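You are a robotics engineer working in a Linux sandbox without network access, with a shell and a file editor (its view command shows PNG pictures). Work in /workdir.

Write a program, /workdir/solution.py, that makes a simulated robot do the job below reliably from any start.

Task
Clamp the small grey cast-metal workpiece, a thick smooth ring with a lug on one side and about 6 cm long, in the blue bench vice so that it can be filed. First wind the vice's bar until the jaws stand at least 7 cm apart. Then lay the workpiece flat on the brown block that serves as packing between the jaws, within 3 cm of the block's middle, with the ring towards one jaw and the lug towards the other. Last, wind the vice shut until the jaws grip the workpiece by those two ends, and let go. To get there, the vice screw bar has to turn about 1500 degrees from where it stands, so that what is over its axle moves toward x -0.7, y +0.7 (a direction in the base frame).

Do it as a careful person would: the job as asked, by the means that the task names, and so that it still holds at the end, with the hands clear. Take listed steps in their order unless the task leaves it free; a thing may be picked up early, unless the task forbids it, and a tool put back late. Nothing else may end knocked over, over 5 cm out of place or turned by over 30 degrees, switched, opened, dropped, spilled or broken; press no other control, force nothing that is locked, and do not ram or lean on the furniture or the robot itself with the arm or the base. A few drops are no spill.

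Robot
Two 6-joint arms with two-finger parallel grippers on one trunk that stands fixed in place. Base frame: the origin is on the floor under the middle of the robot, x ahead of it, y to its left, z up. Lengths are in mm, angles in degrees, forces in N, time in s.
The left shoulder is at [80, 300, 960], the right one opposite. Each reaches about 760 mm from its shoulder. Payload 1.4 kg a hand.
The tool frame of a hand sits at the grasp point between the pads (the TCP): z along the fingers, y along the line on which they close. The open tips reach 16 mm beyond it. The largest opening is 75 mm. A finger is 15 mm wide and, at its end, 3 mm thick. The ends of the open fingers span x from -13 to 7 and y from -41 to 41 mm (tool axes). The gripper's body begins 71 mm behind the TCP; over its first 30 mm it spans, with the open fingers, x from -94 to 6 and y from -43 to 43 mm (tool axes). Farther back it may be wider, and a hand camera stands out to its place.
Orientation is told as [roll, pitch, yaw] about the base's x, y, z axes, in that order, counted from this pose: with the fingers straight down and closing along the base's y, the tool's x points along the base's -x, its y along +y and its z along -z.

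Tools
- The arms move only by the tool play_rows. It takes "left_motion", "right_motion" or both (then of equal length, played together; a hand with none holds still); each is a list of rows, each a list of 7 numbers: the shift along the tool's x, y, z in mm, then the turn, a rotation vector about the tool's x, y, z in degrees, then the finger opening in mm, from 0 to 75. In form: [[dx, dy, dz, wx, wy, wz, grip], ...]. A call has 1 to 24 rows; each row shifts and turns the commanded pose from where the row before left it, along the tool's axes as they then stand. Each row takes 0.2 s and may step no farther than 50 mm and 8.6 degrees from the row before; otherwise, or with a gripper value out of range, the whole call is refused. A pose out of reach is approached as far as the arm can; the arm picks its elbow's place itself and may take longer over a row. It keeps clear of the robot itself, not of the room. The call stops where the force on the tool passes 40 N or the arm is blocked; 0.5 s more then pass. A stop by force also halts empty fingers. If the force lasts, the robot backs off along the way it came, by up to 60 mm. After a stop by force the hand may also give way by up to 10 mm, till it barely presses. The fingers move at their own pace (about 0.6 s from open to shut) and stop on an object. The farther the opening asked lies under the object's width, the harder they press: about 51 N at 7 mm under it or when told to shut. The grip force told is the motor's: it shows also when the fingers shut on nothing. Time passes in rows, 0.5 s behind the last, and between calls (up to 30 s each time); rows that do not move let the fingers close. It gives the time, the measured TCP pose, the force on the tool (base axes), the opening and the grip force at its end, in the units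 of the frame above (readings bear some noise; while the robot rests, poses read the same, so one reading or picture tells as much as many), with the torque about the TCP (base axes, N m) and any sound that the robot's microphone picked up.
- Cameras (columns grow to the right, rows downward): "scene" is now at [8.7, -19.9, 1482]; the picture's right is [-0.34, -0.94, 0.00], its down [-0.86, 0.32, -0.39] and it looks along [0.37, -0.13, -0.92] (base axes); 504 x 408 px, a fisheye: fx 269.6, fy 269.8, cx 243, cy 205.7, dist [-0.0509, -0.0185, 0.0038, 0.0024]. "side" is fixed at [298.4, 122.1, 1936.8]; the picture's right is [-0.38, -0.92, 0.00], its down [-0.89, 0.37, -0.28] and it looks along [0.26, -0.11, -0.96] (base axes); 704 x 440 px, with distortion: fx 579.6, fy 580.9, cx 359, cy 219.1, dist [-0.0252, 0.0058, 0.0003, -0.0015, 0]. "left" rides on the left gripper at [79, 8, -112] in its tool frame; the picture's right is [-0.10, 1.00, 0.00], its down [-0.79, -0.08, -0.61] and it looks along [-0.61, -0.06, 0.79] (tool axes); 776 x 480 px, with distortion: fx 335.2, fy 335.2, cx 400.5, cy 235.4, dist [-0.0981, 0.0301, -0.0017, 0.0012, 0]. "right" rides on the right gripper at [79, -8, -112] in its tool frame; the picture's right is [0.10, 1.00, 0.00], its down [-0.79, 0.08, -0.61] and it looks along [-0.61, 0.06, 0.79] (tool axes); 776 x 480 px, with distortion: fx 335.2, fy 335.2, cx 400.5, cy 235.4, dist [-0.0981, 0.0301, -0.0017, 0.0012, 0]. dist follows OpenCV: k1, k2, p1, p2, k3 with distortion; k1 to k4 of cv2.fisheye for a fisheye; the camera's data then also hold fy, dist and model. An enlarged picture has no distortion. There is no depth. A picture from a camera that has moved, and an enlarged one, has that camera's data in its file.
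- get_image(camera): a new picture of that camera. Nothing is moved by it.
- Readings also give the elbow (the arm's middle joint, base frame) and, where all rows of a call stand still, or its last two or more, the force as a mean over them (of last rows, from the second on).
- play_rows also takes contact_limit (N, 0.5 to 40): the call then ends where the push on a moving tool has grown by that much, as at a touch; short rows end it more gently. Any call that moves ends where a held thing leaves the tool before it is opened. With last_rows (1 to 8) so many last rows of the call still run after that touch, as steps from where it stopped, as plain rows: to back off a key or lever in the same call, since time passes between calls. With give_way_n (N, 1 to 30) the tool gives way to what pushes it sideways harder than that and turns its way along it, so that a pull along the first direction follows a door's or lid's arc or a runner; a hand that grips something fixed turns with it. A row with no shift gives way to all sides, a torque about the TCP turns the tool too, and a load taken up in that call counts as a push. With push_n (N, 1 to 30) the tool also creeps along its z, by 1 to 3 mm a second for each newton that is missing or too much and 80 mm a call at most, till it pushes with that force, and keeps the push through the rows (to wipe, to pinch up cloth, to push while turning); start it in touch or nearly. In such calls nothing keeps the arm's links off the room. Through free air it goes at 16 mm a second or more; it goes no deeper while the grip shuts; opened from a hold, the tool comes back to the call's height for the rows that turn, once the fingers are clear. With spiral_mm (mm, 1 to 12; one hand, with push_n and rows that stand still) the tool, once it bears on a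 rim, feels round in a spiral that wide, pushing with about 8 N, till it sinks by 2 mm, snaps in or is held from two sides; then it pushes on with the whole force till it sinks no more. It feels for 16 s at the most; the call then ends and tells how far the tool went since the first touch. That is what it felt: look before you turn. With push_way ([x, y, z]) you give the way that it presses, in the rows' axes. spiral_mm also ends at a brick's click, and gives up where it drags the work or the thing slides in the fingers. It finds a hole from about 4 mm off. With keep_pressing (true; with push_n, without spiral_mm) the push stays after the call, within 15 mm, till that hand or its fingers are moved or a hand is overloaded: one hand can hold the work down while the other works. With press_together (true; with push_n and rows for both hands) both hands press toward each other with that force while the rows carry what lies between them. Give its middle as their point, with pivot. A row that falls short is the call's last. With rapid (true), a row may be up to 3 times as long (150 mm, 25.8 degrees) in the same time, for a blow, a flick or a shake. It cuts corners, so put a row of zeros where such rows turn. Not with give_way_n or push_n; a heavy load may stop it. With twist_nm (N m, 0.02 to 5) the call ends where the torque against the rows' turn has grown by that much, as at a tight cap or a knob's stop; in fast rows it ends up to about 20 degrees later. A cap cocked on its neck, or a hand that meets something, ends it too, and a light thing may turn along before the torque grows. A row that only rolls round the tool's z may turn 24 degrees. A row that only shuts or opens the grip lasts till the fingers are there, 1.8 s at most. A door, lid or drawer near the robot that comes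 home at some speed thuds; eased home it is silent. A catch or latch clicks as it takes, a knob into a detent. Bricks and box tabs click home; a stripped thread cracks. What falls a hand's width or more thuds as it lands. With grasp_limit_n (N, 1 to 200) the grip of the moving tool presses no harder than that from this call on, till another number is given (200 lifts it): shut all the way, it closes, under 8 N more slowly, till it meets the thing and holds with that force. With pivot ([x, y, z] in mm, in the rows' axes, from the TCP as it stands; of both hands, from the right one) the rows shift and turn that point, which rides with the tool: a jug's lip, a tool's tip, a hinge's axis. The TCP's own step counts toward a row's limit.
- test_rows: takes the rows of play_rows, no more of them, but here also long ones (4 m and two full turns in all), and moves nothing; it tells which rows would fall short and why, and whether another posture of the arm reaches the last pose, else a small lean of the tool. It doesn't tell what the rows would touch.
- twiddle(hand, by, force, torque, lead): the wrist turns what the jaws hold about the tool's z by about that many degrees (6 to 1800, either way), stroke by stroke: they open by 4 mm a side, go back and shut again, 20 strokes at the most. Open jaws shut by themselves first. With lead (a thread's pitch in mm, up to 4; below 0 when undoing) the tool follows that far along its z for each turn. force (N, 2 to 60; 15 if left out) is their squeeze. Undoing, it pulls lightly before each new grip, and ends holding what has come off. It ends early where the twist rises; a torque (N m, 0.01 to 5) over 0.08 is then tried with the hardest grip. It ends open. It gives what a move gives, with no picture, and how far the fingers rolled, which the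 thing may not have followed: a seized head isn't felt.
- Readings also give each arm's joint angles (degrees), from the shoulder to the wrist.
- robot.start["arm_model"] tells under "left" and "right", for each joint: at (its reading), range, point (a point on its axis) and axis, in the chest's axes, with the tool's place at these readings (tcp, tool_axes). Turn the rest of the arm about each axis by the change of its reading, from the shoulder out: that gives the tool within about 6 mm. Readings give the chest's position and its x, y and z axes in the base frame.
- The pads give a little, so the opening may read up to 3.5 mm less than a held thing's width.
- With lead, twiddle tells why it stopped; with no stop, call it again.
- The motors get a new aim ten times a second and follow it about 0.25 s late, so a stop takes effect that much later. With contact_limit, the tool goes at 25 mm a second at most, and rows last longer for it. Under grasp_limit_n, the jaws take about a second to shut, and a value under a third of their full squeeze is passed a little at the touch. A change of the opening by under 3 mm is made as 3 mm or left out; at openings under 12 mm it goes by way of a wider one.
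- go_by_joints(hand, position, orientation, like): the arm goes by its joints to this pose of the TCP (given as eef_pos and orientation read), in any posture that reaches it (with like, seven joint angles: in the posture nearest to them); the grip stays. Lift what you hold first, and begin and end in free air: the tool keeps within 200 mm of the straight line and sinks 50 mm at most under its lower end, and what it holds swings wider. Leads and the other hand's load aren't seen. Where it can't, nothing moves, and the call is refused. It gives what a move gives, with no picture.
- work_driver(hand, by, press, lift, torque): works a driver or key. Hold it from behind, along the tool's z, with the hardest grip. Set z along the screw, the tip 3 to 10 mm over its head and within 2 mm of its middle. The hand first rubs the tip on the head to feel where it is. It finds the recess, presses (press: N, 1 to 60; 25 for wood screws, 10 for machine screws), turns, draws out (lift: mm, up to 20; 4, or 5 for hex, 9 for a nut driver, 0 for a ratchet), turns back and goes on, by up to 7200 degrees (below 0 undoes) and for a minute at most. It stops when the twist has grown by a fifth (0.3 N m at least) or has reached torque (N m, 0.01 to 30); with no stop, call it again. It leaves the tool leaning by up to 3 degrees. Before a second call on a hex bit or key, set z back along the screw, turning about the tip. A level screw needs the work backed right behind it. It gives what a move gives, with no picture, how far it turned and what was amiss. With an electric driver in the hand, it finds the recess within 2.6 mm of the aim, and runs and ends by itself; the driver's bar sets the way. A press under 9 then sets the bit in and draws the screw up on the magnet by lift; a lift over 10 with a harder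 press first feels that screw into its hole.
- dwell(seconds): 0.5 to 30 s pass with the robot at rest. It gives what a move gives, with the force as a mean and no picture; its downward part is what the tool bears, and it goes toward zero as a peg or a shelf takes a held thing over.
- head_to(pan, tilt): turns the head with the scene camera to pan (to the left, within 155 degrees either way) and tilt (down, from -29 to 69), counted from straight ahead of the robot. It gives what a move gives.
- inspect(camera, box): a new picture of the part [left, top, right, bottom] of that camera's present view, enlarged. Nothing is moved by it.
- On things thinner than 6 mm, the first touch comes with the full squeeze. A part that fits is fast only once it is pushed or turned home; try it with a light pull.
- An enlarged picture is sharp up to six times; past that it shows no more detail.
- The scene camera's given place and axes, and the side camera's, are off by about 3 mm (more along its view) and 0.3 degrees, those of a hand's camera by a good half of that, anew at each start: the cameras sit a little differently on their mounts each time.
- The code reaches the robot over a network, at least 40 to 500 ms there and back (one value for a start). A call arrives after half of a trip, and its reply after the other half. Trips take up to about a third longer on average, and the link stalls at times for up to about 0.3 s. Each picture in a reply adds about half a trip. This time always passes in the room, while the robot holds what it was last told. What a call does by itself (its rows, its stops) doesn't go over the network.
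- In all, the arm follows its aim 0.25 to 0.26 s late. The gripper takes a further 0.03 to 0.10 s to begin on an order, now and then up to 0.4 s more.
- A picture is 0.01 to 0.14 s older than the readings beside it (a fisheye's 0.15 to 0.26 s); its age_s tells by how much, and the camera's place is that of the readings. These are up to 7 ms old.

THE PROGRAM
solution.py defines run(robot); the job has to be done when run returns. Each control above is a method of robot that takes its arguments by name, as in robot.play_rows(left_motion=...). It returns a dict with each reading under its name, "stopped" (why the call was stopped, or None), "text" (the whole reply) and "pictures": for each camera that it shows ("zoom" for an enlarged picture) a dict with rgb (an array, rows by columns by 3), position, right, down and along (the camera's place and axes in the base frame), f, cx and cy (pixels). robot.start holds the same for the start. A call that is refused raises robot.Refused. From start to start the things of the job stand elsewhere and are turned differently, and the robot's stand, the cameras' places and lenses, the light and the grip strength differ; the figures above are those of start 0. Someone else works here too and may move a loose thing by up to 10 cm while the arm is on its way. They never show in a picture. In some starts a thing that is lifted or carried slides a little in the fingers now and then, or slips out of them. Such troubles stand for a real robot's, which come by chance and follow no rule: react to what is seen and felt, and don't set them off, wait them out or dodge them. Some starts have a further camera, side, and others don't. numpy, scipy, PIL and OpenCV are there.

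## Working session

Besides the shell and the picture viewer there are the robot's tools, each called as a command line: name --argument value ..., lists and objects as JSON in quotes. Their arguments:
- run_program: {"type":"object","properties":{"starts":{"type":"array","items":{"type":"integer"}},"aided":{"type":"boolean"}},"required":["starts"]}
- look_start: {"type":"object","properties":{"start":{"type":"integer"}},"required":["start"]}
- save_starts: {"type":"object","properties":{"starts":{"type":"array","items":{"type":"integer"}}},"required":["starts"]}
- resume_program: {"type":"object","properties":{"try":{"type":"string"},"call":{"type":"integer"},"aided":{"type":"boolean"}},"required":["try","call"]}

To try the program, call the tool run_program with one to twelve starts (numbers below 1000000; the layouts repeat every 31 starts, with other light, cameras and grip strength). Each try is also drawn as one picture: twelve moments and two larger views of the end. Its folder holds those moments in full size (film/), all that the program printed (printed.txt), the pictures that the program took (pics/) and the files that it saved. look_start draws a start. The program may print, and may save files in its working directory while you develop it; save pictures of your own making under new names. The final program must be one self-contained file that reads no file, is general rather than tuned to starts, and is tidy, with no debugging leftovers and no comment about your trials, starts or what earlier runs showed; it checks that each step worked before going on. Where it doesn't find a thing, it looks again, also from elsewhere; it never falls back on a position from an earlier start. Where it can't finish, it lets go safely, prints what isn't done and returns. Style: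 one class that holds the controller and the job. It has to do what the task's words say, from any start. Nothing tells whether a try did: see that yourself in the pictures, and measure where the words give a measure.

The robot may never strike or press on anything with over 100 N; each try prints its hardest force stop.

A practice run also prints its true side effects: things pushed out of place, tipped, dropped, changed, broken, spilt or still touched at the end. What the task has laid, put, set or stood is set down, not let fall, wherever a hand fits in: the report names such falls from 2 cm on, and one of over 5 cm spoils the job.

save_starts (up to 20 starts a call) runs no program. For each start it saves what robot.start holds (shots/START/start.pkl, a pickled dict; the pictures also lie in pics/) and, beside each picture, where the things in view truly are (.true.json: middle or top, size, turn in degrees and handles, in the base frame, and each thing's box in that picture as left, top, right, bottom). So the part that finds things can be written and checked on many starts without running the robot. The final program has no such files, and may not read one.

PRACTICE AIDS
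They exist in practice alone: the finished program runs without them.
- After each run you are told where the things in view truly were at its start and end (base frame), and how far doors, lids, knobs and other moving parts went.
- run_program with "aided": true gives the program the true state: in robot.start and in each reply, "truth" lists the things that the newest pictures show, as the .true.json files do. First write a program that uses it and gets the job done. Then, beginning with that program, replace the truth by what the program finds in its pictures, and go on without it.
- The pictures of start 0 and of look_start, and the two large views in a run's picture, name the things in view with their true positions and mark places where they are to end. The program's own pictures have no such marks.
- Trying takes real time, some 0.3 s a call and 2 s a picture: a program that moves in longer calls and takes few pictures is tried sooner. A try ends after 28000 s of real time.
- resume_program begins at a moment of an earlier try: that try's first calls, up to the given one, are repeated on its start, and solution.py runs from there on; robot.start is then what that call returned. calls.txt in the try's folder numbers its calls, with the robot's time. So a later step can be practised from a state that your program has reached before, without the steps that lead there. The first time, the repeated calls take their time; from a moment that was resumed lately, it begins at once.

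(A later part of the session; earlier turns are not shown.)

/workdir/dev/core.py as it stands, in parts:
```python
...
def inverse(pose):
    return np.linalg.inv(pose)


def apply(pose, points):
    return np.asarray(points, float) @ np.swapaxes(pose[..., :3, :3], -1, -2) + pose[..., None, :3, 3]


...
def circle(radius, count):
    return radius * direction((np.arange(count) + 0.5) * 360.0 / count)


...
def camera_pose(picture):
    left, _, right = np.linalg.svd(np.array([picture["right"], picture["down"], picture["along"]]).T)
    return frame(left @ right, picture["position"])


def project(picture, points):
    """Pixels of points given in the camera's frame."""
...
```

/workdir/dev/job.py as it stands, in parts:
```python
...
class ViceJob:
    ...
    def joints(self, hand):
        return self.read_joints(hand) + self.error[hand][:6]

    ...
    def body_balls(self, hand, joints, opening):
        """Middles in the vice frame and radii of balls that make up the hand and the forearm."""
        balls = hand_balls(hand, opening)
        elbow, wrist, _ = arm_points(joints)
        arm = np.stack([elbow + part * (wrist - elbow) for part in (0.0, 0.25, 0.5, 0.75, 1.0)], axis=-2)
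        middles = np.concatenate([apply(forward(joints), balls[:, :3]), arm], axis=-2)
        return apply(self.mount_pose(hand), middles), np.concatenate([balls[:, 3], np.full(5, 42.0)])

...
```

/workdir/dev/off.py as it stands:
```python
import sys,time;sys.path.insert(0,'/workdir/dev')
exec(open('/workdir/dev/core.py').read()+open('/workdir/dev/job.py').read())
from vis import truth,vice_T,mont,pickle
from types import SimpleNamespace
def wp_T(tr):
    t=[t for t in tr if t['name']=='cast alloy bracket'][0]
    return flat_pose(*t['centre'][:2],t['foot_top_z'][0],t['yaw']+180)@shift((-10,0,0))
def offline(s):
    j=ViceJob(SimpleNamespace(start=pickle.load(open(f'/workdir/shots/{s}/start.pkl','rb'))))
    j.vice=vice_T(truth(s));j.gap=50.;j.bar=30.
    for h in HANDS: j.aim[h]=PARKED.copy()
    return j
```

run_program --starts '[1]' --aided true

```text
start 1: the program ran to its end; ended at 38 s after 23 calls; force stops 0; side effects: none; picture: runs/011_start1/film.png
truly, at the start (base frame, mm): vice screw bar middle [425.0, -70.0, 914.0], turned to 3000.0 degrees (shut 0.0, open 200.0); cast alloy bracket middle [577.0, 62.0, 877.0], turned 106.0 degrees; sanding block middle [522.0, -70.0, 945.0], turned -90.0 degrees; front wheel axle middle [580.0, 259.0, 878.0], turned 0.0 degrees; axle nut middle [580.0, 167.0, 878.0], turned 0.0 degrees; greasy drive sprocket middle [640.0, 260.0, 873.0], turned -90.0 degrees; vice jaw middle [500.0, -70.0, 938.0], slid to 50.0 (shut 0.0, open 80.0); kitchen scale tare button middle [794.0, 215.0, 887.0], slid to -0.0 (shut 0.0, open 2.0); red sorting tray middle [770.0, -470.0, 978.0], turned -90.0 degrees
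truly, at the end (base frame, mm): vice screw bar middle [425.0, -70.0, 914.0], turned to 3000.0 degrees (shut 0.0, open 200.0); cast alloy bracket middle [577.0, 62.0, 877.0], turned 106.0 degrees; sanding block middle [522.0, -70.0, 945.0], turned -90.0 degrees; vice jaw middle [500.0, -70.0, 938.0], slid to 50.0 (shut 0.0, open 80.0); axle nut middle [580.0, 167.0, 878.0], turned 0.0 degrees; front wheel axle middle [580.0, 259.0, 878.0], turned 0.0 degrees; greasy drive sprocket middle [640.0, 260.0, 873.0], turned -90.0 degrees; kitchen scale tare button middle [794.0, 215.0, 887.0], slid to -0.0 (shut 0.0, open 2.0)
truly, parts that move: vice screw bar turns from 0 (shut) to 200 (open) degrees: 3000 at the start, 3000 to 3000 on the way, 3000 at the end; vice jaw slides from 0 (shut) to 80 (open) mm: 50 at the start, 50 to 50 on the way, 50 at the end; kitchen scale tare button slides from 0 (shut) to 2 (open) mm: -0 at the start, -0 to -0 on the way, -0 at the end
```

```bash
cd /workdir && cat > dev/t_hand.py <<'EOF'
from off import *
L=pickle.load(open('/workdir/runs/011_start1/log.pkl','rb'));ims=[]
for e in L:
    if e['name']=='inspect':
        j=offline(1);vars(j).update(e['state']);v=e['reply']['pictures']['zoom']
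        im=cv2.resize(cv2.LUT(v['rgb'],(255*(np.arange(256)/255)**.6).astype(np.uint8)),None,fx=1.3,fy=1.3,interpolation=cv2.INTER_CUBIC)
        m,r=j.body_balls('left',j.joints('left'),j.opening['left']);X=apply(inverse(camera_pose(v)),m)
        for p,x,rr in zip(project(v,X)*1.3,X,r): cv2.circle(im,tuple(p.astype(int).tolist()),max(1,int(1.3*rr*v['f']/x[2])),(255,0,0),1)
        ims.append(im)
cv2.imwrite('/workdir/v/m.png',np.vstack([np.hstack(ims[:3]),np.hstack(ims[3:])])[...,::-1])
EOF
OMP_NUM_THREADS=1 python3 dev/t_hand.py
```

```text
(no output)
```

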